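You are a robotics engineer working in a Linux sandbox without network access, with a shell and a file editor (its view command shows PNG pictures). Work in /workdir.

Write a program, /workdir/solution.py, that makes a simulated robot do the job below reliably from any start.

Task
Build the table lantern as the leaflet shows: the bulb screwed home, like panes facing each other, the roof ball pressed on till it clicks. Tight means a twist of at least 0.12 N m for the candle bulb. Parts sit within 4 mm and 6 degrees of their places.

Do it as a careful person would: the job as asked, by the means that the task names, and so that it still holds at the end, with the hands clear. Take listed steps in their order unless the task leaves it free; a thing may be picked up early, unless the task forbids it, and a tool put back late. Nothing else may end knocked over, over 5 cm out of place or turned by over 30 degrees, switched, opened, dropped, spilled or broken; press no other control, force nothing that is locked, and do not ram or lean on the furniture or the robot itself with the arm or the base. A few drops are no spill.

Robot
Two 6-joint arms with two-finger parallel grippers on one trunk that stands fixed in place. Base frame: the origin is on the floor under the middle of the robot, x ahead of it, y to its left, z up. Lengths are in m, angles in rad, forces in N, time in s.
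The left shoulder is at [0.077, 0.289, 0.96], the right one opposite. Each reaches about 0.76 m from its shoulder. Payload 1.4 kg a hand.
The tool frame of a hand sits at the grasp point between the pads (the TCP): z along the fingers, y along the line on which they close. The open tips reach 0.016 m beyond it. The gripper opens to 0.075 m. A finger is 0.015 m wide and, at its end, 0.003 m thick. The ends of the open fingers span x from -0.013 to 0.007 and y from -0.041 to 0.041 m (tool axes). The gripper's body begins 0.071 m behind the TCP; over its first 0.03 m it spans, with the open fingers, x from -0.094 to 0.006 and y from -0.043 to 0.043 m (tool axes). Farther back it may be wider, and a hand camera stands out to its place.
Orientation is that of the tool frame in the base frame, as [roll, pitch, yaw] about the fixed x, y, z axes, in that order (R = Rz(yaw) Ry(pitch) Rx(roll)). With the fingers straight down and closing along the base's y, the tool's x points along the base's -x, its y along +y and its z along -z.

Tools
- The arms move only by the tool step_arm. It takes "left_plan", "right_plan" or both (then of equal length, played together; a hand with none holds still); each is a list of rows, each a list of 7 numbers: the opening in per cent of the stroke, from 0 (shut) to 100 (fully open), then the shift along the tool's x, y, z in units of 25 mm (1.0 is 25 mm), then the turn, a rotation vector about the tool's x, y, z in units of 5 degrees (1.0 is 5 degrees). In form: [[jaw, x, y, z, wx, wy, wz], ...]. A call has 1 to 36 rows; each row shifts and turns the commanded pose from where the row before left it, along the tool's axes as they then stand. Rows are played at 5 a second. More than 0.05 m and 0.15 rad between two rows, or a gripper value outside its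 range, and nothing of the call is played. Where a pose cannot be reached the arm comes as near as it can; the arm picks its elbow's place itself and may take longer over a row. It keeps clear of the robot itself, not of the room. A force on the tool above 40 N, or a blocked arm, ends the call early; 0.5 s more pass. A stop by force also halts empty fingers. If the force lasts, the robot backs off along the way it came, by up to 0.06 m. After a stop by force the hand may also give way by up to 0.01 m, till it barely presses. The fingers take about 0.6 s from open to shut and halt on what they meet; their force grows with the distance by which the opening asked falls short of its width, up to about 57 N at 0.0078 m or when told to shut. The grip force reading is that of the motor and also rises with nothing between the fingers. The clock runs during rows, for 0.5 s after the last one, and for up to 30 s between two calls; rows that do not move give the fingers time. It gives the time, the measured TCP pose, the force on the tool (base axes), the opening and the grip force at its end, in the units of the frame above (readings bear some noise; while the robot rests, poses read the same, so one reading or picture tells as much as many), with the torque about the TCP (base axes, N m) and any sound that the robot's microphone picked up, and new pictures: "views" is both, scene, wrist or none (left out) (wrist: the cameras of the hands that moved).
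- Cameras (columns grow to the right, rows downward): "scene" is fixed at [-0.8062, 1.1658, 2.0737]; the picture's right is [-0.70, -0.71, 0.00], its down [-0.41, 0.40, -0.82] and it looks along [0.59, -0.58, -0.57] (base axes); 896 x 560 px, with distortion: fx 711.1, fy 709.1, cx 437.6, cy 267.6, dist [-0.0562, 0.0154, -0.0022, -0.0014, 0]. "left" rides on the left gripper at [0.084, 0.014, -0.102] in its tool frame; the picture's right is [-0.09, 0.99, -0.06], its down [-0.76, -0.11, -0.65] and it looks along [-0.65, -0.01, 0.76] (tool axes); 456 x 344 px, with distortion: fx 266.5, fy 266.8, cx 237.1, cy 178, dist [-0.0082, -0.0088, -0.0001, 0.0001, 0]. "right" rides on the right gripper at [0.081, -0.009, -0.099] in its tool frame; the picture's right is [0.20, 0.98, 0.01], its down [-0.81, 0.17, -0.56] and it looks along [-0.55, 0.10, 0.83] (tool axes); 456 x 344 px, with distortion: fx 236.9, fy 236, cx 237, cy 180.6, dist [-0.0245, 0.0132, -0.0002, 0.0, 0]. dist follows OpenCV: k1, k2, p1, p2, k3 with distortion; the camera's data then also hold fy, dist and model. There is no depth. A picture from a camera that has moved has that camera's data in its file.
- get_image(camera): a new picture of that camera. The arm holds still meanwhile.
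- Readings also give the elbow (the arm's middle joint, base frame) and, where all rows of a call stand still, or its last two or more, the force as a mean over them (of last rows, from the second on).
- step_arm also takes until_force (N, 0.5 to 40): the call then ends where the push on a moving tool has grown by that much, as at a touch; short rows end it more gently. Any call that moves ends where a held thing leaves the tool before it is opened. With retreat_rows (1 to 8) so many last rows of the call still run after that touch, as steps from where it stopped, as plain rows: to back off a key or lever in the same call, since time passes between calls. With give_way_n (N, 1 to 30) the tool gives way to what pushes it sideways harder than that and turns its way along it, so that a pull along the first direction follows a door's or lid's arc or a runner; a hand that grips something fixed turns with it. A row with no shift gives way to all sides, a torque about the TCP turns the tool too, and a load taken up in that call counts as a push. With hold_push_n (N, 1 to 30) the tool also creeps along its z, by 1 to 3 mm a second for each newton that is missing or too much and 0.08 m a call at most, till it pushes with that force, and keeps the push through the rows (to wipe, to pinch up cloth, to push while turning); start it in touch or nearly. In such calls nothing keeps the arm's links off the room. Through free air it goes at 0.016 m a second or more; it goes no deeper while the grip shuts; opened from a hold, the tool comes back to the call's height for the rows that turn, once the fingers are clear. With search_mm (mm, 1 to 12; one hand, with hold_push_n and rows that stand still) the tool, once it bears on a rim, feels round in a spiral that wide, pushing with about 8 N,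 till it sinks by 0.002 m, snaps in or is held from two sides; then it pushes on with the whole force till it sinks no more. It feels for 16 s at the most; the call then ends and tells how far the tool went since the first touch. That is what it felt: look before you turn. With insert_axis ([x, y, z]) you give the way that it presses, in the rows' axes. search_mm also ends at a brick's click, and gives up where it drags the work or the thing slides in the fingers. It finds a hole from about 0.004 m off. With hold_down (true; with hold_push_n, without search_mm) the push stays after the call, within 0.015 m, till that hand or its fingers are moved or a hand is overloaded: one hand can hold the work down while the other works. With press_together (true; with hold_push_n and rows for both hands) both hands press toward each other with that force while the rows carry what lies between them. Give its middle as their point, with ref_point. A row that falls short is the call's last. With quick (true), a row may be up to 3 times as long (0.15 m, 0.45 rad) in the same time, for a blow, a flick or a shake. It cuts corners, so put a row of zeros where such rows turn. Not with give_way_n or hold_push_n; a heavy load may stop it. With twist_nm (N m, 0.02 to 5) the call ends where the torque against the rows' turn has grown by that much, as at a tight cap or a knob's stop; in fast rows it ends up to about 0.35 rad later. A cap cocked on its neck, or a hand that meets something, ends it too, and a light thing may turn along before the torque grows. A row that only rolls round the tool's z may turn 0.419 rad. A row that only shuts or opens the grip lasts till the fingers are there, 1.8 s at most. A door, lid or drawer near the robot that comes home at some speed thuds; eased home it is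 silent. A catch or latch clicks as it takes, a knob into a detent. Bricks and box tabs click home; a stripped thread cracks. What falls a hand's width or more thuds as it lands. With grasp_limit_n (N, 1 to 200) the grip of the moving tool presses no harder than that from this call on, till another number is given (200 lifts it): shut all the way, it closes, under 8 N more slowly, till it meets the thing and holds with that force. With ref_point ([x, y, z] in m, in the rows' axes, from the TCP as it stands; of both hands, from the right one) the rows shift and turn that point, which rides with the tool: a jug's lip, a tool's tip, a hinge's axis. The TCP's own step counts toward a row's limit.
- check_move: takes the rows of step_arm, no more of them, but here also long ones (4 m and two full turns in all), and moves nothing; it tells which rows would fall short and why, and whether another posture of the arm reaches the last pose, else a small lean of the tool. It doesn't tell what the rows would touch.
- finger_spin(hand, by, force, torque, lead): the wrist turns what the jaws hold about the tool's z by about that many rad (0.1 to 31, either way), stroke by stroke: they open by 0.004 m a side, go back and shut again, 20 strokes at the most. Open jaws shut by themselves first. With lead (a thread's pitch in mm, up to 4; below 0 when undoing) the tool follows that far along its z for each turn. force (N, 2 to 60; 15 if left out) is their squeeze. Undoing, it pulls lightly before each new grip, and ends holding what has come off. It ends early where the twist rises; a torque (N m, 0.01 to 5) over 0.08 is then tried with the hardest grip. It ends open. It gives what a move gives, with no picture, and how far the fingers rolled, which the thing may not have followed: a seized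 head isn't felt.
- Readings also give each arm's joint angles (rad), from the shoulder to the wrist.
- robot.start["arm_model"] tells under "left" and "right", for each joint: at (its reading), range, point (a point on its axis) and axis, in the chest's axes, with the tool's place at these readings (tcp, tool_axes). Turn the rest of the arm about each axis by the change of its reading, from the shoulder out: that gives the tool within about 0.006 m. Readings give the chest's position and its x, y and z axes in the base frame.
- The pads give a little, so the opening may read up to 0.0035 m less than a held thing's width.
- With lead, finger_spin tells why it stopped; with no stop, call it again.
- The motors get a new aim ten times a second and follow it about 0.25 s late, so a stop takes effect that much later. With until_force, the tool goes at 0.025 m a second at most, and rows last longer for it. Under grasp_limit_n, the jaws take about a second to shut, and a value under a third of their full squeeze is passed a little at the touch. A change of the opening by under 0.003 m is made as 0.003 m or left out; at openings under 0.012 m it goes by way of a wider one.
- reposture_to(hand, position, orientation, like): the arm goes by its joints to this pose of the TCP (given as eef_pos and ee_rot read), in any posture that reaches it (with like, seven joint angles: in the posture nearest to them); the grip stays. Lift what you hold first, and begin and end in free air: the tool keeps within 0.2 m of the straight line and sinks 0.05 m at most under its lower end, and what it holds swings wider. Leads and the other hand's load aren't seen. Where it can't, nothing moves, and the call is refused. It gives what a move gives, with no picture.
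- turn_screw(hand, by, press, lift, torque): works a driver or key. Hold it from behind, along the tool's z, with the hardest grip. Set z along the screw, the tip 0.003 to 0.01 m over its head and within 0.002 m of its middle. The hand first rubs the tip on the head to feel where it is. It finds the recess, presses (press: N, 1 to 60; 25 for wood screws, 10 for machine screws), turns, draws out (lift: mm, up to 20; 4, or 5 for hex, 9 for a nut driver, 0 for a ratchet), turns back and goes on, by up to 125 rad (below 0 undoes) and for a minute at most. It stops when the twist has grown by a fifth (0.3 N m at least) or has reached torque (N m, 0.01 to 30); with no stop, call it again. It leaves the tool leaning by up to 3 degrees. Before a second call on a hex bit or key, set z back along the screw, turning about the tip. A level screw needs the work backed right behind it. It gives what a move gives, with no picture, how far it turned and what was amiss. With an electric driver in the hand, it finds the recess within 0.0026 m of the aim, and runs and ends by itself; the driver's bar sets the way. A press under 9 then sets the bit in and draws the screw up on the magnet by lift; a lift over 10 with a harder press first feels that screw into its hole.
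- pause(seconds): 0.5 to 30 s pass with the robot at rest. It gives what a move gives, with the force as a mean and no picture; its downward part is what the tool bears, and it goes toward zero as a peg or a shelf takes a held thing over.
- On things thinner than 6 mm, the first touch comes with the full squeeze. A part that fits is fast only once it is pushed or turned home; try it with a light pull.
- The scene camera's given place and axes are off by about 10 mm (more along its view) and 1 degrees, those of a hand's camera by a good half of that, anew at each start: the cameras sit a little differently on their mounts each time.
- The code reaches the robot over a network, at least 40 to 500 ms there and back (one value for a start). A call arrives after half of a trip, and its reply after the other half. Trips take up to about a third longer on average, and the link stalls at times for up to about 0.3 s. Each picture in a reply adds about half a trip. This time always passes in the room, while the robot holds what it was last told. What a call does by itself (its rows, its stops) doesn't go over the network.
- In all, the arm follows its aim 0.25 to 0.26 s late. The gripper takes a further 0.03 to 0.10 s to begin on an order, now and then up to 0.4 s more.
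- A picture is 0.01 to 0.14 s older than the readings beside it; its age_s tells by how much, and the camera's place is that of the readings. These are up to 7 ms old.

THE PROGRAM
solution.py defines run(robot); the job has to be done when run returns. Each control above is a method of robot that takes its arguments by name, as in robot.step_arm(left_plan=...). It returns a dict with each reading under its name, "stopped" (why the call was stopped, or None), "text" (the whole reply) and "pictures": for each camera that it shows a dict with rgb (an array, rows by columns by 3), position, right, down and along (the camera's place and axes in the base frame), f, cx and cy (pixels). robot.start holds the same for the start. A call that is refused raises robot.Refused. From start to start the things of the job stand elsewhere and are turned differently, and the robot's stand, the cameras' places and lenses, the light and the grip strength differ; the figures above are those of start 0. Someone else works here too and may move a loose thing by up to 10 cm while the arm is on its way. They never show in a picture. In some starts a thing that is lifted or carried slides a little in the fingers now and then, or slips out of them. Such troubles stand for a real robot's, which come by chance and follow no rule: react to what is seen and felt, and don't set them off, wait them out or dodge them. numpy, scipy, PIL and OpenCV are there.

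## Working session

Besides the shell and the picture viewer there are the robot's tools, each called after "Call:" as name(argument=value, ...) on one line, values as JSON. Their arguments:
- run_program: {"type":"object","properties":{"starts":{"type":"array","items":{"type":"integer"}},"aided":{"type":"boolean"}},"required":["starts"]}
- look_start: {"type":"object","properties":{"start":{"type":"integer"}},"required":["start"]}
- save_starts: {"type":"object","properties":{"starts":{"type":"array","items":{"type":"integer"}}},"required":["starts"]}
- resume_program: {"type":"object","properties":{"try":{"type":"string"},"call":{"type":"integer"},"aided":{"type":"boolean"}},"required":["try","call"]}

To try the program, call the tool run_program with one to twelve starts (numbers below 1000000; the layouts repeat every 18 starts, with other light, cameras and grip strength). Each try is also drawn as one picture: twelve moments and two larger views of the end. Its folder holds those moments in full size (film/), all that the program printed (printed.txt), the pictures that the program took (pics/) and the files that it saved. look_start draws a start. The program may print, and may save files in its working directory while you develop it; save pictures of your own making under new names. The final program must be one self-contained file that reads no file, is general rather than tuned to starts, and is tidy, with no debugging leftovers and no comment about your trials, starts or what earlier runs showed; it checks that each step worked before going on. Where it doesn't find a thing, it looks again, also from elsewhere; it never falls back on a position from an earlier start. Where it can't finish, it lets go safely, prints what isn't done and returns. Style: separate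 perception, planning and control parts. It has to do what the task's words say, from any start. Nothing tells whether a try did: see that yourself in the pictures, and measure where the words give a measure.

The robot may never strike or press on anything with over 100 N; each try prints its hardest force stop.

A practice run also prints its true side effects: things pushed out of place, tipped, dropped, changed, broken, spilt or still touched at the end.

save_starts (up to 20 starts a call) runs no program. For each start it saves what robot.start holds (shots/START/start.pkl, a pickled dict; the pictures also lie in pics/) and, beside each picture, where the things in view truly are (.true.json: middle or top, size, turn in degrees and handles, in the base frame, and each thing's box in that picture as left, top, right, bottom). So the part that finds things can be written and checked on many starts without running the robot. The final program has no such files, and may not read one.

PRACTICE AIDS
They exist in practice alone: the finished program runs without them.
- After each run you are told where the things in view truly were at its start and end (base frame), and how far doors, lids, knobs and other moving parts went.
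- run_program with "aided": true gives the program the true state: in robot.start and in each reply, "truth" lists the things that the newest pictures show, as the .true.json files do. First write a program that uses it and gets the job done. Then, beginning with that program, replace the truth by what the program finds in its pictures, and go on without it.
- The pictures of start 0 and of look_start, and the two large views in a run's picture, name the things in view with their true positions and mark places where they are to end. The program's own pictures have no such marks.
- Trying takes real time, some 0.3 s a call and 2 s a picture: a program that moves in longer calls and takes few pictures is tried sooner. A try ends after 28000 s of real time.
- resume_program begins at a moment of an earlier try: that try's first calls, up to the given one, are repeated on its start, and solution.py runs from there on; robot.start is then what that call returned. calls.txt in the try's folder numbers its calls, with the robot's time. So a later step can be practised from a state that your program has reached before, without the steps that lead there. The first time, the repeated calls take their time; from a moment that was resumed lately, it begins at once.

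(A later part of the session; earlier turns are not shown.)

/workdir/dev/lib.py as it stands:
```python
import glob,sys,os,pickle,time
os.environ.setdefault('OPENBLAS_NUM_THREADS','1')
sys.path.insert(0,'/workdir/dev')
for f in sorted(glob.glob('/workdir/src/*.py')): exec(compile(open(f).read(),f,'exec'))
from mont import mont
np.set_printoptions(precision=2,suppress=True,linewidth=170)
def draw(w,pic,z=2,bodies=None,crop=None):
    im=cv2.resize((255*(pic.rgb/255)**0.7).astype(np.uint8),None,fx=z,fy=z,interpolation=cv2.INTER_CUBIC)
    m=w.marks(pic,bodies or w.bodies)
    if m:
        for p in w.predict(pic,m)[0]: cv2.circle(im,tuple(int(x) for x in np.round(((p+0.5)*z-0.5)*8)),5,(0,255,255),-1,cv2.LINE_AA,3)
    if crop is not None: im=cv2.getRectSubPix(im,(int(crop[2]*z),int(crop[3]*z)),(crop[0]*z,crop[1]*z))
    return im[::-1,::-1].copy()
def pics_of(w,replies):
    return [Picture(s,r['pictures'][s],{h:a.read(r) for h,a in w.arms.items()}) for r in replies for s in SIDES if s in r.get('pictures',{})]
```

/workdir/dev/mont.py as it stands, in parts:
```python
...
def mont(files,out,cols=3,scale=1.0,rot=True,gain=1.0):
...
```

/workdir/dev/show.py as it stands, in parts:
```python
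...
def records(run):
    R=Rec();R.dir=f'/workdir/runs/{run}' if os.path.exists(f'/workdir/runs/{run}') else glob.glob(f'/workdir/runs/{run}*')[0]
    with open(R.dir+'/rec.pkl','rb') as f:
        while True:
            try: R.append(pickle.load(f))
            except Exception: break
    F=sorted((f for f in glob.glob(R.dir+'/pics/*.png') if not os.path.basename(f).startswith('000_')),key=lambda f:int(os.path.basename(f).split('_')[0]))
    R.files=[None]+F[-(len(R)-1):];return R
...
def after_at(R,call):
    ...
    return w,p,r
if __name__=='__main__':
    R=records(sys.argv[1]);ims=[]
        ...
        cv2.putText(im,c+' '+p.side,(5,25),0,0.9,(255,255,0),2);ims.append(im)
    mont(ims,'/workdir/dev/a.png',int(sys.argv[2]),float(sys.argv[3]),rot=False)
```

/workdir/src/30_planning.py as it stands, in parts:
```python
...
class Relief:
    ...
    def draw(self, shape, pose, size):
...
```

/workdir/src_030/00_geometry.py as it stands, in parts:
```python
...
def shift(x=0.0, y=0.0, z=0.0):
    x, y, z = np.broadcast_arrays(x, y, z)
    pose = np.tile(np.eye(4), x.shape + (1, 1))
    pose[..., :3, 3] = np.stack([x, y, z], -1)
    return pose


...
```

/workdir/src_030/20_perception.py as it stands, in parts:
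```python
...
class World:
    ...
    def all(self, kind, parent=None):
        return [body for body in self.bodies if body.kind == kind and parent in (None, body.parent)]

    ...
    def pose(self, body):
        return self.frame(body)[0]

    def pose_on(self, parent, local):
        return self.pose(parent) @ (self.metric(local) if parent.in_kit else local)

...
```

Call:
run_program(starts=[0,1,2,3,4,5,6,7,8,9,10,11], aided=true)

```text
start 0: the program ran to its end; ended at 408 s after 110 calls; force stops 0; side effects: none; picture: runs/031_start0/film.png
truly, at the start (base frame, m): lantern plinth middle [0.515, 0.046, 0.767], turned -87.0 degrees; grooved post middle [0.29, 0.185, 0.814], turned -82.0 degrees; grooved post middle [0.335, 0.191, 0.814], turned 8.0 degrees; grooved post middle [0.381, 0.198, 0.814], turned -172.0 degrees; grooved post middle [0.426, 0.205, 0.814], turned -82.0 degrees; lantern pane middle [0.414, -0.176, 0.799], turned -82.0 degrees; lantern pane middle [0.459, -0.169, 0.799], turned -82.0 degrees; lantern pane middle [0.499, -0.163, 0.799], turned -82.0 degrees; lantern pane middle [0.533, -0.158, 0.799], turned -82.0 degrees; top frame middle [0.337, -0.049, 0.745], turned -75.0 degrees; copper roof middle [0.332, -0.208, 0.768], turned -73.0 degrees; roof ball middle [0.544, -0.073, 0.748], turned -45.0 degrees; brass foot cup middle [0.466, -0.509, 0.745], turned -66.0 degrees; glazed ball middle [0.481, -0.382, 0.761], turned -35.0 degrees; black neck sleeve middle [0.447, -0.311, 0.746], turned -115.0 degrees; brass-footed lampholder middle [0.582, -0.503, 0.76], turned 94.0 degrees
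truly, at the end (base frame, m): lantern plinth middle [0.515, 0.046, 0.767], turned -87.0 degrees; grooved post middle [0.29, 0.185, 0.814], turned -82.0 degrees; grooved post middle [0.335, 0.191, 0.814], turned 8.0 degrees; grooved post middle [0.38, 0.162, 0.808], turned -170.0 degrees; grooved post middle [0.426, 0.205, 0.814], turned -82.0 degrees; lantern pane middle [0.414, -0.176, 0.799], turned -82.0 degrees; lantern pane middle [0.459, -0.169, 0.799], turned -82.0 degrees; lantern pane middle [0.432, 0.06, 0.765], turned 29.0 degrees; lantern pane middle [0.533, -0.158, 0.799], turned -82.0 degrees; top frame middle [0.381, -0.031, 0.76], turned -66.0 degrees; copper roof middle [0.332, -0.208, 0.768], turned -73.0 degrees; roof ball middle [0.544, -0.073, 0.748], turned -45.0 degrees; glazed ball middle [0.481, -0.382, 0.761], turned -35.0 degrees; black neck sleeve middle [0.447, -0.311, 0.746], turned -115.0 degrees; brass foot cup middle [0.466, -0.509, 0.745], turned -66.0 degrees; brass-footed lampholder middle [0.582, -0.503, 0.76], turned 94.0 degrees
truly, parts that move: white spares box lid flap turns from 90 (shut) to 0 (open) degrees: 0 at the start, 0 to 0 on the way, 0 at the end

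start 1: the program ran to its end; ended at 420 s after 113 calls; force stops 0; side effects: none; picture: runs/031_start1/film.png
truly, at the start (base frame, m): lantern plinth middle [0.52, -0.116, 0.767], turned -148.0 degrees; grooved post middle [0.343, 0.103, 0.817], turned -97.0 degrees; grooved post middle [0.391, 0.097, 0.817], turned -7.0 degrees; grooved post middle [0.44, 0.091, 0.817], turned 173.0 degrees; grooved post middle [0.488, 0.084, 0.817], turned -97.0 degrees; lantern pane middle [0.369, -0.279, 0.801], turned -97.0 degrees; lantern pane middle [0.412, -0.284, 0.801], turned -97.0 degrees; lantern pane middle [0.454, -0.289, 0.801], turned -97.0 degrees; lantern pane middle [0.497, -0.295, 0.801], turned -97.0 degrees; top frame middle [0.297, -0.044, 0.743], turned -98.0 degrees; copper roof middle [0.279, -0.253, 0.768], turned -103.0 degrees; candle bulb middle [0.279, 0.111, 0.789], turned 83.0 degrees; roof ball middle [0.428, 0.198, 0.746], turned 178.0 degrees; black neck sleeve middle [0.396, -0.49, 0.743], turned -100.0 degrees; leaflet middle [0.764, -0.154, 0.869], turned -100.0 degrees
truly, at the end (base frame, m): lantern plinth middle [0.52, -0.116, 0.767], turned -148.0 degrees; grooved post middle [0.343, 0.103, 0.817], turned -97.0 degrees; grooved post middle [0.384, -0.021, 0.811], turned -8.0 degrees; grooved post middle [0.44, 0.091, 0.817], turned 173.0 degrees; grooved post middle [0.488, 0.084, 0.817], turned -97.0 degrees; lantern pane middle [0.369, -0.279, 0.801], turned -97.0 degrees; lantern pane middle [0.412, -0.284, 0.801], turned -97.0 degrees; lantern pane middle [0.443, -0.16, 0.765], turned -31.0 degrees; lantern pane middle [0.497, -0.295, 0.801], turned -97.0 degrees; top frame middle [0.278,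 -0.082, 0.743], turned -98.0 degrees; copper roof middle [0.279, -0.253, 0.768], turned -103.0 degrees; candle bulb middle [0.279, 0.111, 0.789], turned 83.0 degrees; roof ball middle [0.428, 0.198, 0.746], turned 178.0 degrees; black neck sleeve middle [0.396, -0.49, 0.743], turned -100.0 degrees; glazed ball middle [0.42, -0.554, 0.758], turned -121.0 degrees; brass foot cup middle [0.33, -0.611, 0.743], turned -59.0 degrees
truly, parts that move: white spares box right lid wing turns from 90 (shut) to 0 (open) degrees: 0 at the start, 0 to 0 on the way, 0 at the end

start 2: the program ran to its end; ended at 379 s after 111 calls; force stops 0; side effects: none; picture: runs/031_start2/film.png
truly, at the start (base frame, m): lantern plinth middle [0.577, -0.071, 0.763], turned -132.0 degrees; grooved post middle [0.429, 0.093, 0.812], turned -97.0 degrees; grooved post middle [0.477, 0.087, 0.812], turned -7.0 degrees; grooved post middle [0.524, 0.081, 0.812], turned 173.0 degrees; grooved post middle [0.572, 0.075, 0.812], turned -97.0 degrees; lantern pane middle [0.575, -0.303, 0.796], turned -97.0 degrees; lantern pane middle [0.498, -0.294, 0.796], turned -97.0 degrees; lantern pane middle [0.539, -0.299, 0.796], turned -97.0 degrees; lantern pane middle [0.45, -0.288, 0.796], turned -97.0 degrees; top frame middle [0.363, -0.071, 0.739], turned -93.0 degrees; copper roof middle [0.359, -0.271, 0.764], turned -101.0 degrees; candle bulb middle [0.367, 0.101, 0.785], turned 83.0 degrees; roof ball middle [0.487, 0.206, 0.743], turned -121.0 degrees; black neck sleeve middle [0.542, -0.439, 0.74], turned -139.0 degrees
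truly, at the end (base frame, m): lantern plinth middle [0.577, -0.071, 0.763], turned -132.0 degrees; grooved post middle [0.429, 0.093, 0.812], turned -97.0 degrees; grooved post middle [0.477, 0.087, 0.812], turned -7.0 degrees; grooved post middle [0.403, 0.043, 0.749], turned -94.0 degrees; grooved post middle [0.572, 0.075, 0.812], turned -97.0 degrees; lantern pane middle [0.575, -0.303, 0.796], turned -97.0 degrees; lantern pane middle [0.404, 0.004, 0.745], turned 176.0 degrees; lantern pane middle [0.539, -0.299, 0.796], turned -97.0 degrees; lantern pane middle [0.45, -0.288, 0.796], turned -97.0 degrees; top frame middle [0.363, -0.071, 0.739], turned -93.0 degrees; copper roof middle [0.341, -0.23, 0.764], turned -100.0 degrees; candle bulb middle [0.367, 0.101, 0.785], turned 83.0 degrees; roof ball middle [0.487, 0.206, 0.743], turned -121.0 degrees; glazed ball middle [0.468, -0.505, 0.756], turned -125.0 degrees; black neck sleeve middle [0.542, -0.439, 0.74], turned -139.0 degrees; brass foot cup middle [0.424, -0.619, 0.738], turned -129.0 degrees

start 3: the program ran to its end; ended at 352 s after 101 calls; force stops 0; side effects: none; picture: runs/031_start3/film.png
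truly, at the start (base frame, m): lantern plinth middle [0.54, -0.011, 0.77], turned 98.0 degrees; grooved post middle [0.355, 0.121, 0.823], turned -90.0 degrees; grooved post middle [0.406, 0.121, 0.823], turned 0.0 degrees; grooved post middle [0.458, 0.121, 0.823], turned 180.0 degrees; grooved post middle [0.509, 0.12, 0.823], turned -90.0 degrees; lantern pane middle [0.418, -0.254, 0.806], turned -90.0 degrees; lantern pane middle [0.515, -0.255, 0.806], turned -90.0 degrees; lantern pane middle [0.47, -0.254, 0.806], turned -90.0 degrees; lantern pane middle [0.554, -0.255, 0.806], turned -90.0 degrees; top frame middle [0.328, -0.032, 0.745], turned -93.0 degrees; copper roof middle [0.315, -0.223, 0.771], turned -87.0 degrees; candle bulb middle [0.287, 0.122, 0.794], turned 90.0 degrees; roof ball middle [0.396, 0.2, 0.749], turned 112.0 degrees; glazed ball middle [0.445, -0.468, 0.761], turned -97.0 degrees; black neck sleeve middle [0.43, -0.385, 0.745], turned -50.0 degrees; brass foot cup middle [0.489, -0.601, 0.744], turned -53.0 degrees
truly, at the end (base frame, m): lantern plinth middle [0.54, -0.011, 0.77], turned 98.0 degrees; grooved post middle [0.359, 0.061, 0.817], turned -90.0 degrees; grooved post middle [0.406, 0.121, 0.823], turned 0.0 degrees; grooved post middle [0.458, 0.121, 0.823], turned 180.0 degrees; grooved post middle [0.509, 0.12, 0.823], turned -90.0 degrees; lantern pane middle [0.418, -0.254, 0.806], turned -90.0 degrees; lantern pane middle [0.516, -0.255, 0.806], turned -90.0 degrees; lantern pane middle [0.47, -0.254, 0.806], turned -90.0 degrees; lantern pane middle [0.527, -0.125, 0.772], turned 131.0 degrees; top frame middle [0.327, -0.032, 0.745], turned -93.0 degrees; copper roof middle [0.315, -0.223, 0.771],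 turned -87.0 degrees; candle bulb middle [0.433, -0.074, 0.757], turned 27.0 degrees; roof ball middle [0.396, 0.2, 0.749], turned 112.0 degrees; glazed ball middle [0.445, -0.468, 0.761], turned -97.0 degrees; black neck sleeve middle [0.43, -0.385, 0.745], turned -50.0 degrees; bulb packet middle [0.575, 0.518, 0.755], turned 29.0 degrees
truly, parts that move: white spares box right lid wing turns from 90 (shut) to 0 (open) degrees: 0 at the start, 0 to 0 on the way, 0 at the end

start 4: the program ran to its end; ended at 328 s after 97 calls; force stops 0; side effects: none; picture: runs/031_start4/film.png
truly, at the start (base frame, m): lantern plinth middle [0.528, 0.042, 0.769], turned -56.0 degrees; grooved post middle [0.329, 0.145, 0.819], turned -85.0 degrees; grooved post middle [0.378, 0.15, 0.819], turned 5.0 degrees; grooved post middle [0.428, 0.155, 0.819], turned -175.0 degrees; grooved post middle [0.477, 0.159, 0.819], turned -85.0 degrees; lantern pane middle [0.481, -0.217, 0.803], turned 95.0 degrees; lantern pane middle [0.524, -0.213, 0.803], turned -85.0 degrees; lantern pane middle [0.431, -0.222, 0.803], turned 95.0 degrees; lantern pane middle [0.561, -0.209, 0.803], turned -85.0 degrees; top frame middle [0.306, 0.013, 0.744], turned -87.0 degrees; copper roof middle [0.325, -0.171, 0.77], turned -93.0 degrees; candle bulb middle [0.264, 0.139, 0.791], turned 95.0 degrees; roof ball middle [0.614, -0.252, 0.748], turned -112.0 degrees; glazed ball middle [0.463, -0.466, 0.761], turned -120.0 degrees; black neck sleeve middle [0.452, -0.339, 0.745], turned -106.0 degrees; brass foot cup middle [0.482, -0.578, 0.743], turned -78.0 degrees
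truly, at the end (base frame, m): lantern plinth middle [0.528, 0.042, 0.769], turned -55.0 degrees; grooved post middle [0.329, 0.145, 0.819], turned -85.0 degrees; grooved post middle [0.378, 0.15, 0.819], turned 5.0 degrees; grooved post middle [0.393, 0.006, 0.75], turned -50.0 degrees; grooved post middle [0.477, 0.159, 0.819], turned -85.0 degrees; lantern pane middle [0.436, -0.075, 0.739], turned 130.0 degrees; lantern pane middle [0.524, -0.213, 0.803], turned -85.0 degrees; lantern pane middle [0.43, -0.222, 0.803], turned 95.0 degrees; lantern pane middle [0.561, -0.209, 0.803], turned -85.0 degrees; top frame middle [0.306, 0.013, 0.744], turned -87.0 degrees; copper roof middle [0.322, -0.172, 0.77], turned -92.0 degrees; candle bulb middle [0.264, 0.139, 0.791], turned 95.0 degrees; roof ball middle [0.614, -0.252, 0.748], turned -112.0 degrees; glazed ball middle [0.463, -0.466, 0.761], turned -120.0 degrees; black neck sleeve middle [0.452, -0.339, 0.745], turned -106.0 degrees; brass foot cup middle [0.482, -0.578, 0.743], turned -78.0 degrees
truly, parts that move: white spares box lid flap turns from 90 (shut) to 0 (open) degrees: 0 at the start, 0 to 0 on the way, 0 at the end; white spares box right lid wing turns from 90 (shut) to 0 (open) degrees: 0 at the start, 0 to 0 on the way, 0 at the end

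start 5: the program ran to its end; ended at 377 s after 109 calls; force stops 0; side effects: none; picture: runs/031_start5/film.png
truly, at the start (base frame, m): lantern plinth middle [0.459, -0.104, 0.774], turned -99.0 degrees; grooved post middle [0.349, 0.066, 0.819], turned -101.0 degrees; grooved post middle [0.393, 0.058, 0.819], turned -11.0 degrees; grooved post middle [0.437, 0.049, 0.819], turned 169.0 degrees; grooved post middle [0.481, 0.04, 0.819], turned -101.0 degrees; lantern pane middle [0.344, -0.315, 0.805], turned -101.0 degrees; lantern pane middle [0.459, -0.338, 0.805], turned 79.0 degrees; lantern pane middle [0.388, -0.324, 0.805], turned -101.0 degrees; lantern pane middle [0.426, -0.331, 0.805], turned 79.0 degrees; top frame middle [0.272, -0.063, 0.752], turned -103.0 degrees; copper roof middle [0.236, -0.284, 0.775], turned -111.0 degrees; candle bulb middle [0.292, 0.078, 0.794], turned 79.0 degrees; roof ball middle [0.564, -0.161, 0.755], turned 45.0 degrees; black neck sleeve middle [0.317, -0.496, 0.753], turned -130.0 degrees; glazed ball middle [0.378, -0.53, 0.767], turned -149.0 degrees; bulb packet middle [0.642, 0.354, 0.764], turned -63.0 degrees
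truly, at the end (base frame, m): lantern plinth middle [0.459, -0.104, 0.774], turned -99.0 degrees; grooved post middle [0.411, -0.005, 0.755], turned -90.0 degrees; grooved post middle [0.393, 0.058, 0.819], turned -11.0 degrees; grooved post middle [0.437, 0.049, 0.819], turned 169.0 degrees; grooved post middle [0.481, 0.04, 0.819], turned -101.0 degrees; lantern pane middle [0.344, -0.315, 0.805], turned -101.0 degrees; lantern pane middle [0.459, -0.338, 0.805], turned 79.0 degrees; lantern pane middle [0.361, -0.299, 0.811], turned 78.0 degrees; lantern pane middle [0.426, -0.331, 0.805], turned 79.0 degrees; top frame middle [0.272, -0.063, 0.752], turned -103.0 degrees; copper roof middle [0.236, -0.284, 0.775], turned -111.0 degrees; candle bulb middle [0.308, 0.022, 0.763], turned 52.0 degrees; roof ball middle [0.564, -0.161, 0.755], turned 45.0 degrees; black neck sleeve middle [0.317, -0.496, 0.753], turned -130.0 degrees; glazed ball middle [0.378, -0.53, 0.767], turned -149.0 degrees; brass-footed lampholder middle [0.379, -0.632, 0.767], turned 70.0 degrees
truly, parts that move: white spares box right lid wing turns from 90 (shut) to 0 (open) degrees: 0 at the start, 0 to 0 on the way, 0 at the end

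start 6: the program ran to its end; ended at 387 s after 108 calls; force stops 0; side effects: none; picture: runs/031_start6/film.png
truly, at the start (base frame, m): lantern plinth middle [0.549, 0.097, 0.763], turned -77.0 degrees; grooved post middle [0.33, 0.203, 0.813], turned -81.0 degrees; grooved post middle [0.379, 0.21, 0.813], turned 9.0 degrees; grooved post middle [0.428, 0.217, 0.813], turned -171.0 degrees; grooved post middle [0.477, 0.225, 0.813], turned -81.0 degrees; lantern pane middle [0.58, -0.139, 0.797], turned -81.0 degrees; lantern pane middle [0.544, -0.144, 0.797], turned -81.0 degrees; lantern pane middle [0.501, -0.151, 0.797], turned -81.0 degrees; lantern pane middle [0.452, -0.158, 0.797], turned -81.0 degrees; top frame middle [0.348, 0.087, 0.738], turned -73.0 degrees; copper roof middle [0.319, -0.153, 0.764], turned 94.0 degrees; candle bulb middle [0.266, 0.193, 0.785], turned 99.0 degrees; roof ball middle [0.617, -0.038, 0.742], turned 37.0 degrees; glazed ball middle [0.488, -0.416, 0.755], turned -126.0 degrees; brass foot cup middle [0.534, -0.514, 0.738], turned -83.0 degrees; black neck sleeve middle [0.526, -0.282, 0.739], turned -27.0 degrees
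truly, at the end (base frame, m): lantern plinth middle [0.549, 0.097, 0.763], turned -77.0 degrees; grooved post middle [0.33, 0.203, 0.813], turned -81.0 degrees; grooved post middle [0.379, 0.21, 0.813], turned 9.0 degrees; grooved post middle [0.428, 0.217, 0.813], turned -171.0 degrees; grooved post middle [0.44, 0.109, 0.742], turned -171.0 degrees; lantern pane middle [0.58, -0.139, 0.797], turned -81.0 degrees; lantern pane middle [0.544, -0.144, 0.797], turned -81.0 degrees; lantern pane middle [0.335, -0.01, 0.743], turned 115.0 degrees; lantern pane middle [0.452, -0.158, 0.797], turned -81.0 degrees; top frame middle [0.348, 0.086, 0.738], turned -73.0 degrees; copper roof middle [0.319, -0.153, 0.764], turned 94.0 degrees; candle bulb middle [0.219, 0.367, 0.749], turned 173.0 degrees; roof ball middle [0.617, -0.038, 0.742], turned 37.0 degrees; glazed ball middle [0.488, -0.416, 0.755], turned -126.0 degrees; black neck sleeve middle [0.526, -0.282, 0.739], turned -27.0 degrees; brass foot cup middle [0.534, -0.514, 0.738], turned -83.0 degrees

start 7: the program ran to its end; ended at 367 s after 105 calls; force stops 0; side effects: ln post2 is still touched; picture: runs/031_start7/film.png
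truly, at the start (base frame, m): lantern plinth middle [0.501, 0.028, 0.777], turned -73.0 degrees; grooved post middle [0.344, 0.148, 0.826], turned -87.0 degrees; grooved post middle [0.392, 0.15, 0.826], turned 3.0 degrees; grooved post middle [0.439, 0.153, 0.826], turned -177.0 degrees; grooved post middle [0.486, 0.155, 0.826], turned -87.0 degrees; lantern pane middle [0.43, -0.223, 0.81], turned -87.0 degrees; lantern pane middle [0.555, -0.217, 0.81], turned 93.0 degrees; lantern pane middle [0.478, -0.221, 0.81], turned -87.0 degrees; lantern pane middle [0.519, -0.219, 0.81], turned 93.0 degrees; top frame middle [0.313, 0.017, 0.754], turned -87.0 degrees; copper roof middle [0.324, -0.209, 0.778], turned 176.0 degrees; candle bulb middle [0.282, 0.145, 0.799], turned 93.0 degrees; roof ball middle [0.557, -0.136, 0.757], turned -12.0 degrees; glazed ball middle [0.447, -0.493, 0.769], turned -88.0 degrees; brass foot cup middle [0.459, -0.575, 0.753], turned -70.0 degrees; black neck sleeve middle [0.489, -0.331, 0.755], turned -122.0 degrees
truly, at the end (base frame, m): lantern plinth middle [0.501, 0.028, 0.777], turned -73.0 degrees; grooved post middle [0.344, 0.148, 0.826], turned -86.0 degrees; grooved post middle [0.391, 0.15, 0.826], turned 3.0 degrees; grooved post middle [0.381, 0.424, 0.99], turned -158.0 degrees; grooved post middle [0.486, 0.155, 0.826], turned -87.0 degrees; lantern pane middle [0.37, -0.077, 0.757], turned -179.0 degrees; lantern pane middle [0.555, -0.217, 0.81], turned 93.0 degrees; lantern pane middle [0.478, -0.221, 0.81], turned -87.0 degrees; lantern pane middle [0.519, -0.219, 0.81], turned 93.0 degrees; top frame middle [0.312, 0.019, 0.754], turned -87.0 degrees; copper roof middle [0.25, -0.207, 0.778], turned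 -176.0 degrees; candle bulb middle [0.282, 0.145, 0.799], turned 93.0 degrees; roof ball middle [0.557, -0.136, 0.757], turned -12.0 degrees; glazed ball middle [0.447, -0.493, 0.769], turned -88.0 degrees; black neck sleeve middle [0.489, -0.331, 0.755], turned -122.0 degrees; brass foot cup middle [0.459, -0.575, 0.753], turned -70.0 degrees
truly, parts that move: white spares box right lid wing turns from 90 (shut) to 0 (open) degrees: 0 at the start, 0 to 0 on the way, 0 at the end; white spares box lid flap turns from 90 (shut) to 0 (open) degrees: 0 at the start, 0 to 0 on the way, 0 at the end

start 8: the program ran to its end; ended at 358 s after 108 calls; force stops 0; side effects: ln roof on the floor; picture: runs/031_start8/film.png
truly, at the start (base frame, m): lantern plinth middle [0.507, -0.243, 0.77], turned -54.0 degrees; grooved post middle [0.32, -0.135, 0.82], turned -76.0 degrees; grooved post middle [0.367, -0.123, 0.82], turned 14.0 degrees; grooved post middle [0.415, -0.112, 0.82], turned -166.0 degrees; grooved post middle [0.462, -0.1, 0.82], turned -76.0 degrees; lantern pane middle [0.474, -0.483, 0.804], turned -76.0 degrees; lantern pane middle [0.562, -0.462, 0.804], turned -76.0 degrees; lantern pane middle [0.521, -0.472, 0.804], turned -76.0 degrees; lantern pane middle [0.598, -0.453, 0.804], turned -76.0 degrees; top frame middle [0.326, -0.275, 0.746], turned -73.0 degrees; copper roof middle [0.347, -0.457, 0.771], turned 15.0 degrees; candle bulb middle [0.258, -0.15, 0.792], turned 104.0 degrees; roof ball middle [0.628, -0.172, 0.749], turned 40.0 degrees; bulb packet middle [0.492, 0.266, 0.758], turned 28.0 degrees; black neck sleeve middle [0.573, -0.594, 0.747], turned -109.0 degrees
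truly, at the end (base frame, m): lantern plinth middle [0.507, -0.243, 0.77], turned -54.0 degrees; grooved post middle [0.32, -0.135, 0.82], turned -76.0 degrees; grooved post middle [0.464, -0.164, 0.75], turned 128.0 degrees; grooved post middle [0.415, -0.112, 0.82], turned -166.0 degrees; grooved post middle [0.462, -0.1, 0.82], turned -76.0 degrees; lantern pane middle [0.475, -0.484, 0.804], turned -76.0 degrees; lantern pane middle [0.564, -0.462, 0.804], turned -76.0 degrees; lantern pane middle [0.516, -0.449, 0.802], turned -76.0 degrees; lantern pane middle [0.598, -0.453, 0.804], turned -76.0 degrees; top frame middle [0.326, -0.275, 0.746], turned -73.0 degrees; candle bulb middle [0.258, -0.15, 0.792], turned 104.0 degrees; roof ball middle [0.628, -0.172, 0.749], turned 40.0 degrees; white spares box right lid wing middle [0.342, 0.43, 0.741], turned to 0.0 degrees (shut 90.0, open 0.0); white spares box right back ear middle [0.311, 0.513, 0.741], turned to 0.0 degrees (shut 90.0, open 0.0); white spares box lid middle [0.457, 0.46, 0.741], turned to 0.0 degrees (shut 90.0, open 0.0); white spares box lid flap middle [0.476, 0.382, 0.741], turned to 0.0 degrees (shut 90.0, open 0.0)
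truly, parts that move: white spares box right lid wing turns from 90 (shut) to 0 (open) degrees: 0 at the start, 0 to 0 on the way, 0 at the end; white spares box lid flap turns from 90 (shut) to 0 (open) degrees: 0 at the start, 0 to 0 on the way, 0 at the end; white spares box right back ear turns from 90 (shut) to 0 (open) degrees: 0 at the start, 0 to 0 on the way, 0 at the end; white spares box lid turns from 90 (shut) to 0 (open) degrees: 0 at the start, 0 to 0 on the way, 0 at the end

start 9: the program ran to its end; ended at 398 s after 114 calls; force stops 0; side effects: none; picture: runs/031_start9/film.png
truly, at the start (base frame, m): lantern plinth middle [0.577, -0.008, 0.767], turned -122.0 degrees; grooved post middle [0.548, 0.227, 0.819], turned -137.0 degrees; grooved post middle [0.583, 0.19, 0.819], turned -47.0 degrees; grooved post middle [0.618, 0.153, 0.819], turned 133.0 degrees; grooved post middle [0.653, 0.116, 0.819], turned -137.0 degrees; lantern pane middle [0.322, -0.079, 0.802], turned -137.0 degrees; lantern pane middle [0.383, -0.144, 0.802], turned -137.0 degrees; lantern pane middle [0.352, -0.111, 0.802], turned -137.0 degrees; lantern pane middle [0.414, -0.176, 0.802], turned -137.0 degrees; top frame middle [0.46, 0.161, 0.742], turned -132.0 degrees; copper roof middle [0.249, -0.008, 0.768], turned -143.0 degrees; candle bulb middle [0.502, 0.276, 0.79], turned 43.0 degrees; roof ball middle [0.49, -0.154, 0.745], turned -129.0 degrees; black neck sleeve middle [0.254, -0.283, 0.742], turned -145.0 degrees; glazed ball middle [0.202, -0.32, 0.758], turned -161.0 degrees; linen shade middle [0.349, -0.425, 0.78], turned 176.0 degrees
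truly, at the end (base frame, m): lantern plinth middle [0.577, -0.008, 0.767], turned -122.0 degrees; grooved post middle [0.548, 0.227, 0.819], turned -137.0 degrees; grooved post middle [0.583, 0.19, 0.819], turned -47.0 degrees; grooved post middle [0.618, 0.153, 0.819], turned 133.0 degrees; grooved post middle [0.749, 0.042, 0.746], turned -91.0 degrees; lantern pane middle [0.241, -0.168, 0.737], turned 23.0 degrees; lantern pane middle [0.383, -0.144, 0.802], turned -137.0 degrees; lantern pane middle [0.352, -0.111, 0.802], turned -137.0 degrees; lantern pane middle [0.414, -0.176, 0.802], turned -137.0 degrees; top frame middle [0.487, 0.124, 0.76], turned -139.0 degrees; copper roof middle [0.288, 0.027, 0.768], turned -145.0 degrees; candle bulb middle [0.502, 0.276, 0.79], turned 43.0 degrees; roof ball middle [0.49, -0.154, 0.745], turned -129.0 degrees; linen shade middle [0.349, -0.425, 0.78], turned 176.0 degrees; brass-footed lampholder middle [0.199, -0.409, 0.755], turned -9.0 degrees; glazed ball middle [0.202, -0.32, 0.758], turned -161.0 degrees

start 10: the program ran to its end; ended at 408 s after 114 calls; force stops 0; side effects: none; picture: runs/031_start10/film.png
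truly, at the start (base frame, m): lantern plinth middle [0.566, -0.036, 0.759], turned -17.0 degrees; grooved post middle [0.561, 0.203, 0.806], turned -136.0 degrees; grooved post middle [0.593, 0.17, 0.806], turned -46.0 degrees; grooved post middle [0.626, 0.137, 0.806], turned 134.0 degrees; grooved post middle [0.658, 0.104, 0.806], turned -136.0 degrees; lantern pane middle [0.402, -0.17, 0.791], turned 44.0 degrees; lantern pane middle [0.373, -0.141, 0.791], turned -136.0 degrees; lantern pane middle [0.426, -0.195, 0.791], turned 44.0 degrees; lantern pane middle [0.341, -0.108, 0.791], turned -136.0 degrees; top frame middle [0.468, 0.127, 0.736], turned -40.0 degrees; copper roof middle [0.254, -0.03, 0.76], turned -137.0 degrees; candle bulb middle [0.518, 0.247, 0.78], turned 44.0 degrees; roof ball middle [0.49, -0.354, 0.74], turned -105.0 degrees; black neck sleeve middle [0.321, -0.273, 0.737], turned -170.0 degrees; glazed ball middle [0.168, -0.292, 0.751], turned -83.0 degrees; linen shade middle [0.348, -0.394, 0.776], turned -176.0 degrees
truly, at the end (base frame, m): lantern plinth middle [0.566, -0.036, 0.759], turned -17.0 degrees; grooved post middle [0.561, 0.203, 0.806], turned -136.0 degrees; grooved post middle [0.593, 0.17, 0.806], turned -46.0 degrees; grooved post middle [0.626, 0.137, 0.806], turned 134.0 degrees; grooved post middle [0.684, -0.069, 0.74], turned -18.0 degrees; lantern pane middle [0.402, -0.17, 0.791], turned 44.0 degrees; lantern pane middle [0.368, -0.136, 0.791], turned -136.0 degrees; lantern pane middle [0.404, -0.038, 0.744], turned 50.0 degrees; lantern pane middle [0.341, -0.108, 0.791], turned -136.0 degrees; top frame middle [0.468, 0.127, 0.736], turned -40.0 degrees; copper roof middle [0.254, -0.03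, 0.76], turned -137.0 degrees; candle bulb middle [0.376, 0.081, 0.748], turned 66.0 degrees; roof ball middle [0.49, -0.354, 0.74], turned -105.0 degrees; linen shade middle [0.348, -0.394, 0.776], turned -176.0 degrees; brass-footed lampholder middle [0.233, -0.422, 0.753], turned 45.0 degrees; black neck sleeve middle [0.321, -0.273, 0.737], turned -170.0 degrees

start 11: the program ran to its end; ended at 411 s after 115 calls; force stops 0; side effects: none; picture: runs/031_start11/film.png
truly, at the start (base frame, m): lantern plinth middle [0.581, -0.163, 0.777], turned 148.0 degrees; grooved post middle [0.451, 0.058, 0.823], turned -101.0 degrees; grooved post middle [0.496, 0.049, 0.823], turned -11.0 degrees; grooved post middle [0.541, 0.04, 0.823], turned 169.0 degrees; grooved post middle [0.585, 0.032, 0.823], turned -101.0 degrees; lantern pane middle [0.493, -0.332, 0.808], turned 79.0 degrees; lantern pane middle [0.532, -0.34, 0.808], turned -101.0 degrees; lantern pane middle [0.449, -0.324, 0.808], turned 79.0 degrees; lantern pane middle [0.566, -0.346, 0.808], turned -101.0 degrees; top frame middle [0.405, -0.094, 0.755], turned 171.0 degrees; copper roof middle [0.354, -0.304, 0.778], turned -102.0 degrees; candle bulb middle [0.393, 0.069, 0.798], turned 79.0 degrees; roof ball middle [0.391, 0.14, 0.758], turned -101.0 degrees; glazed ball middle [0.4, -0.542, 0.769], turned -56.0 degrees; brass foot cup middle [0.381, -0.705, 0.754], turned -120.0 degrees; black neck sleeve middle [0.491, -0.473, 0.755], turned -139.0 degrees
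truly, at the end (base frame, m): lantern plinth middle [0.581, -0.163, 0.777], turned 148.0 degrees; grooved post middle [0.451, 0.058, 0.823], turned -101.0 degrees; grooved post middle [0.541, 0.04, 0.823], turned 169.0 degrees; grooved post middle [0.585, 0.032, 0.823], turned -101.0 degrees; lantern pane middle [0.493, -0.332, 0.808], turned 79.0 degrees; lantern pane middle [0.497, -0.096, 0.766], turned -32.0 degrees; lantern pane middle [0.449, -0.324, 0.808], turned 79.0 degrees; lantern pane middle [0.566, -0.346, 0.808], turned -101.0 degrees; top frame middle [0.357, -0.098, 0.755], turned 143.0 degrees; copper roof middle [0.354, -0.304, 0.778], turned -102.0 degrees; candle bulb middle [0.393, 0.069, 0.798], turned 79.0 degrees; roof ball middle [0.391, 0.14, 0.758], turned -101.0 degrees; glazed ball middle [0.4, -0.542, 0.769], turned -56.0 degrees; black neck sleeve middle [0.491, -0.473, 0.755], turned -139.0 degrees; brass-footed lampholder middle [0.487, -0.665, 0.77], turned 101.0 degrees; linen shade middle [0.598, -0.586, 0.794], turned -135.0 degrees
```

```bash
cd /workdir/dev && grep -h "fail" ../runs/031_*/log.txt; cat > drops.py <<'E'
from show import *
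import re
def drops():
    for s in range(12):
        n='031_start%d'%s;R=None
        for l in open('/workdir/runs/%s/log.txt'%n):
            t=l.split()
            if t[1]=='DROP': a=int(t[0][1:-1])
            if t[1]=='DROPPED':
                R=R or records(n);yield n,R,t[2],int(t[3]),[r[0] for r in R[1:] if a<r[0]<=int(t[0][1:-1])]
def truth(R,w,b,calls):
    others=[w.pose_on(o,shift(z=60))[:3,3] for o in w.all(b.kind) if o is not b]
    T=[t for r in R[1:] if r[0]>=calls[0] for t in r[1]['truth'] if t['name'] in('lantern pane','grooved post','candle bulb','copper roof','top frame') and b.kind in t['name'] and (t['tilt']>8 or all(norm(t['centre']-o)>0.03 for o in others))]
    return T[0] if T else None
if __name__=='__main__':
    ims=[]
    for n,R,kind,i,calls in drops():
        if kind not in sys.argv[1]: continue
        w,p,r=after_at(R,calls[-1]);t=truth(R,w,w.bodies[i],calls)
        print(n[9:],kind,t and (t['tilt'],'moved %.2f'%norm((t['centre']-w.pose(w.bodies[i])[:3,3])[:2])),end='; ')
        im=draw(w,p,0.7,bodies=[w.table]);cv2.putText(im,n[9:],(5,20),0,0.6,(255,255,0),2);ims.append(im)
    mont(ims,'/workdir/dev/a.png',4,1,rot=False)
E
python drops.py post,bulb,roof,frame; echo; python drops.py pane
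```

```text
[81] fail the fingers do not get around the frame
0 post (0, 'moved 0.01'); 0 frame (14, 'moved 0.03'); 1 post (0, 'moved 0.01'); 1 frame (0, 'moved 0.01'); 2 post (89, 'moved 0.11'); 2 roof (0, 'moved 0.03'); 3 post (0, 'moved 0.01'); 3 bulb (97, 'moved 0.12'); 4 post (89, 'moved 0.11'); 5 post (90, 'moved 0.05'); 5 bulb (97, 'moved 0.06'); 6 post (90, 'moved 0.10'); 6 bulb (80, 'moved 0.21'); 7 post (50, 'moved 0.08'); 7 roof (0, 'moved 0.03'); 8 post (90, 'moved 0.10'); 8 roof (136, 'moved 1.24'); 9 post (90, 'moved 0.14'); 9 frame (15, 'moved 0.01'); 10 post (90, 'moved 0.20'); 10 bulb (97, 'moved 0.06'); 11 post (90, 'moved 0.09'); 11 frame (0, 'moved 0.07'); 
0 pane (101, 'moved 0.11'); 1 pane (71, 'moved 0.07'); 2 pane (101, 'moved 0.17'); 3 pane (87, 'moved 0.10'); 4 pane (90, 'moved 0.01'); 5 pane (90, 'moved 0.11'); 6 pane (88, 'moved 0.14'); 7 pane (90, 'moved 0.13'); 8 pane (50, 'moved 0.02'); 9 pane (90, 'moved 0.15'); 10 pane (90, 'moved 0.08'); 11 pane (96, 'moved 0.15'); 
```

View /workdir/dev/a.png

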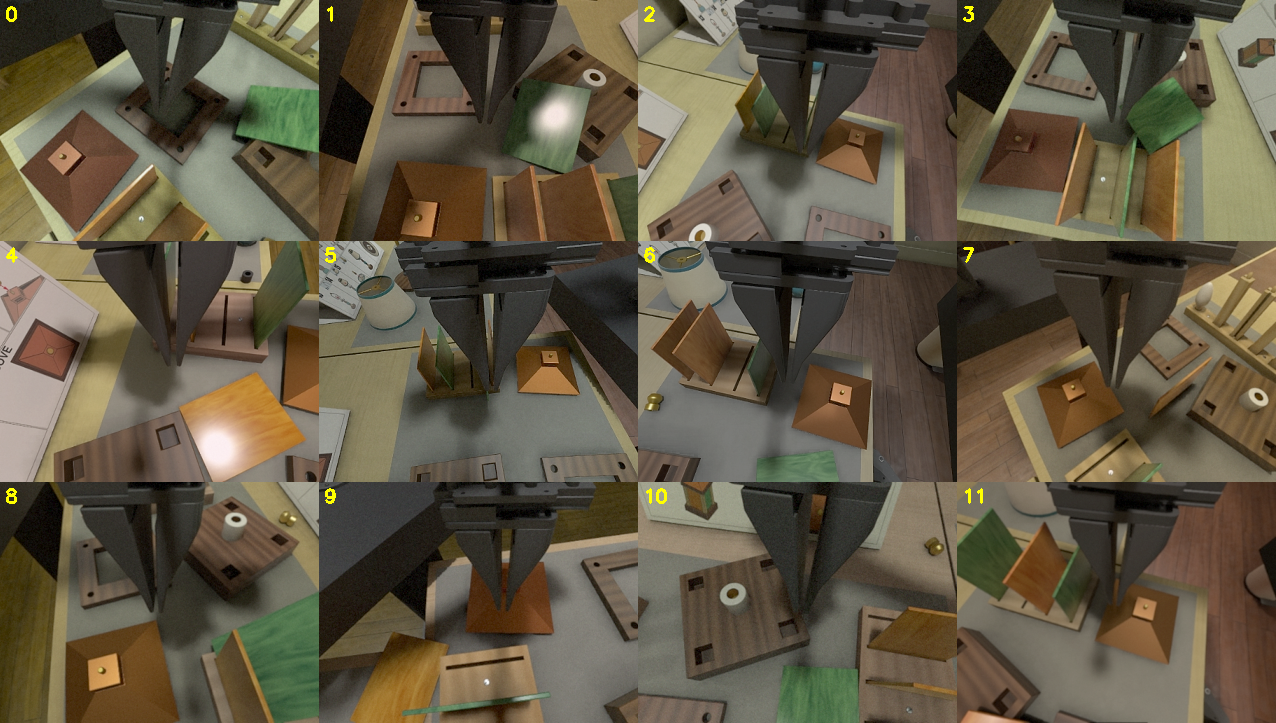

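```bash
cd /workdir && sed -n 1,66p src/20_perception.py; sed -n 5,30p src/10_shapes.py; grep -n "def period_of" -A4 src/*.py;  grep -n "def thinned" -A4 src/*.py; W=120 dev/l.sh 031_start7 52 64 | head -16
```

```text
# ==================================================================================================
# Perception
# ==================================================================================================

class Picture:
    """A hand camera's picture with the readings that go with it."""

    def __init__(self, side, data, readings):
        self.side, self.readings, self.rgb = side, readings, np.asarray(data["rgb"])
        self.focal = np.array([data["f"], data.get("fy", data["f"])])
        self.centre = np.array([data["cx"], data["cy"]])
        self.distortion = np.array(data.get("dist", np.zeros(5)))
        self.size = np.array(self.rgb.shape[1::-1])
        self.light = cv2.GaussianBlur(((self.rgb + np.float32(6)) / 100) ** 2.2, (0, 0), 0.5)
        self.grain = edge_grain(self.light)

    def project(self, points):
        """Pixels of points in the camera's axes."""
        flat = np.clip(points[..., :2] / np.maximum(points[..., 2:], MM), -1.7, 1.7)
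        k1, k2, p1, p2 = self.distortion[:4]
        r2 = (flat ** 2).sum(-1, keepdims=True)
        skew = 2 * flat.prod(-1, keepdims=True) * (p1, p2) + (r2 + 2 * flat ** 2) * (p2, p1)
        return (flat * (1 + k1 * r2 + k2 * r2 ** 2) + skew) * self.focal + self.centre

    def shows(self, points):
        pixels = self.project(points)
        return ((pixels > 4) & (pixels < self.size - 5)).all(-1) & (points[..., 2] > 0.02)

    def colours(self, points):
        return sample(self.rgb, self.project(points)[None])[0].astype(float)

    def edges_across(self, pixels, normals, reach):
        """Offsets and strengths (0 to 1) of the clearest edges along each normal."""
        offsets = np.arange(-reach - 1.5, reach + 1.6, 0.5)
        line = pixels[:, None] + offsets[:, None] * normals[:, None]
        along = (normals[:, ::-1] * (1, -1))[:, None]
        profile = np.mean([sample(self.light, line + k * along) for k in (-2, -1, 0, 1, 2)], 0)
        slope = norm(profile[:, 3:] - profile[:, :-3], axis=2)
        contrast = (65 * slope / norm(profile[:, 3:] + profile[:, :-3], axis=2) ** 0.67)[:, 1:-1]
        before, here, after = slope[:, :-2], slope[:, 1:-1], slope[:, 2:]
        found = offsets[2:-3] + 0.25 + 0.25 * (before - after) / (before - 2 * here + after - 1e-9)
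        peak = (here >= before) & (here > after) & (contrast > 2)
        strength = peak * contrast ** 2 / (contrast ** 2 + 30)
        best = np.argsort(-strength, 1)[:, :4]
        return np.take_along_axis(found * peak, best, 1), np.take_along_axis(strength, best, 1)


def sample(image, pixels):
    return cv2.remap(image, pixels.astype(np.float32), None, cv2.INTER_LINEAR,
                     borderMode=cv2.BORDER_REPLICATE)


def edge_grain(light):
    """For each pixel the doubled direction of its gradient, of length near 1 on a clear edge."""
    image = np.cbrt(light) * 140
    dx, dy = cv2.Sobel(image, -1, 1, 0) / 8, cv2.Sobel(image, -1, 0, 1) / 8
    power = (dx * dx + dy * dy).sum(2) + 50
    grain = np.dstack([(dx * dx - dy * dy).sum(2) / power, 2 * (dx * dy).sum(2) / power])
    return cv2.GaussianBlur(grain, (0, 0), 1.3)


def doubled(normals):
    x, y = np.moveaxis(normals, -1, 0)
    return np.stack([x * x - y * y, 2 * x * y], -1)
# ==================================================================================================

CORNERS = np.array([[1, 1], [-1, 1], [-1, -1], [1, -1]])
PLINTH_HALF, PLINTH_TOP, HOLDER_TOP, POST_SPAN = 74, 32, 60, 52
POST_HALF, POST_BODY, POST_LENGTH, POST_SEAT = 10, 135, 146, 14
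PANE_HALF, PANE_HEIGHT = 46.25, 116.5
FRAME_HALF, FRAME_INNER, FRAME_HEIGHT = 68, 40.3, 13
ROOF_HALF, ROOF_EAVE, VENT_HALF, VENT_FOOT, VENT_TOP, PIN_TOP = 61.3, 7, 15, 37.5, 53, 62
BULB_RADIUS, BULB_WAIST, BULB_SEAT, BULB_TIGHT = 17, 50, 48, 43
BALL_RADIUS, BALL_MIDDLE = 10.1, 19
GROOVE_HALF, GROOVE_FLOOR, RACK_TOP = 2.35, 5, 24
ROUND_KINDS = ("bulb", "ball")

QUARTER_TURNS = turn("z", np.arange(4) * QUARTER)
ALL_ROUND = turn("z", np.arange(24) * 15 * DEG)
BULB_SLOT = shift(-135, 0, 8)
POST_SLOTS = shift([-72, -24, 24, 72], 0, 6)
PANE_SLOTS = shift([-63, -21, 21, 63], 0, 5) @ turn("z", -QUARTER)
LYING_BALL = shift(z=10) @ turn("y", 85.5 * DEG) @ shift(z=-14.5)
SLOT_DEPTH = 19

# For each kind of part: what it is set on, its possible poses there, and how deep it goes in.
ASSEMBLY = {
    "bulb": ("plinth", ALL_ROUND @ shift(z=BULB_SEAT), HOLDER_TOP - BULB_SEAT),
    "post": ("plinth", QUARTER_TURNS @ shift(POST_SPAN, POST_SPAN, POST_SEAT), PLINTH_TOP - POST_SEAT),
    "pane": ("plinth", np.concatenate([QUARTER_TURNS @ shift(0, POST_SPAN, PLINTH_TOP) @ flip
src/10_shapes.py:249:def period_of(kind):
src/10_shapes.py-250-    """The least turn on the table after which a thing looks the same."""
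src/10_shapes.py-251-    return {"plinth": 1, "frame": 1, "roof": 1, "pane": 2, "pane rack": 2}.get(kind, 4) * QUARTER
src/10_shapes.py:38:def thinned(rows, spacing):
src/10_shapes.py-39-    """Keeps the first of the rows that begin with nearly the same point."""
src/10_shapes.py-40-    keys = np.round(rows[:, :3] / spacing) @ (1, 1e3, 1e6)
src/10_shapes.py-41-    return rows[np.sort(np.unique(keys, return_index=True)[1])]
src/10_shapes.py-42-
[52]  l 5 t185 [441.2 151.5 863.2] [0.1,0.5,-0.6] w37.6 0.1
[52] grasp err [-0.7 -1 0.1 0.1 -0.2 -0.1] TRUTH [0.439,0.153,0.826] est-true [-5 -9 3.] yaw -177.0 tilt 0
[53]  l 3 J200 t186 [441.4 151.5 862.3] [3.2,-0.4,1.0] w19.1 53.9
[54]  l 4 t188 [441.2 151.2 862.2] [-1.2,0.7,0.7] w19.1 54.3
[55]  l 6 t190 [441.8 150.8 890.3] [1.3,-0.3,-1.8] w19.1 53.2
[56] look l scen 0.91/421 post 0.86/58 d[-1.2 0.8 0.4 0.4 1 -0.1] LOST:pane
[56] in hand [ 0.1 0 -1.2 -0.4 1.4 0.1]
[57]  l 13 t194 [413.1 77.4 922.2] [-1.0,2.2,0.0] w18.9 53.5
[58]  l 3 J200 t196 [412.7 76.9 922.2] [-1.4,1.5,-0.5] w31.9 0.0
[59]  l 5 t197 [412 78.2 922.6] [0.6,-0.1,-0.1] w31.9 0.0
[59] DROP post [404.1 71.1 816.6 0.3 0.4 0.7]
[60]  l 23 t206 [383.3 -9.6 897.2] [-6.2,3.9,5.5] w18.5 54.5
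[61] look l scen 0.28/798 LOST:pane rack LOST:pane LOST:post
[62]  l 23 t213 [357.9 54 933.4] [3.6,-4.1,0.6] w18.5 54.6
[63]  l 23 t218 [335.1 96.8 856.9] [-0.4,0.1,1.5] w18.5 53.7
[64] look l scen 0.71/547 LOST:pane rack LOST:pane LOST:post
```

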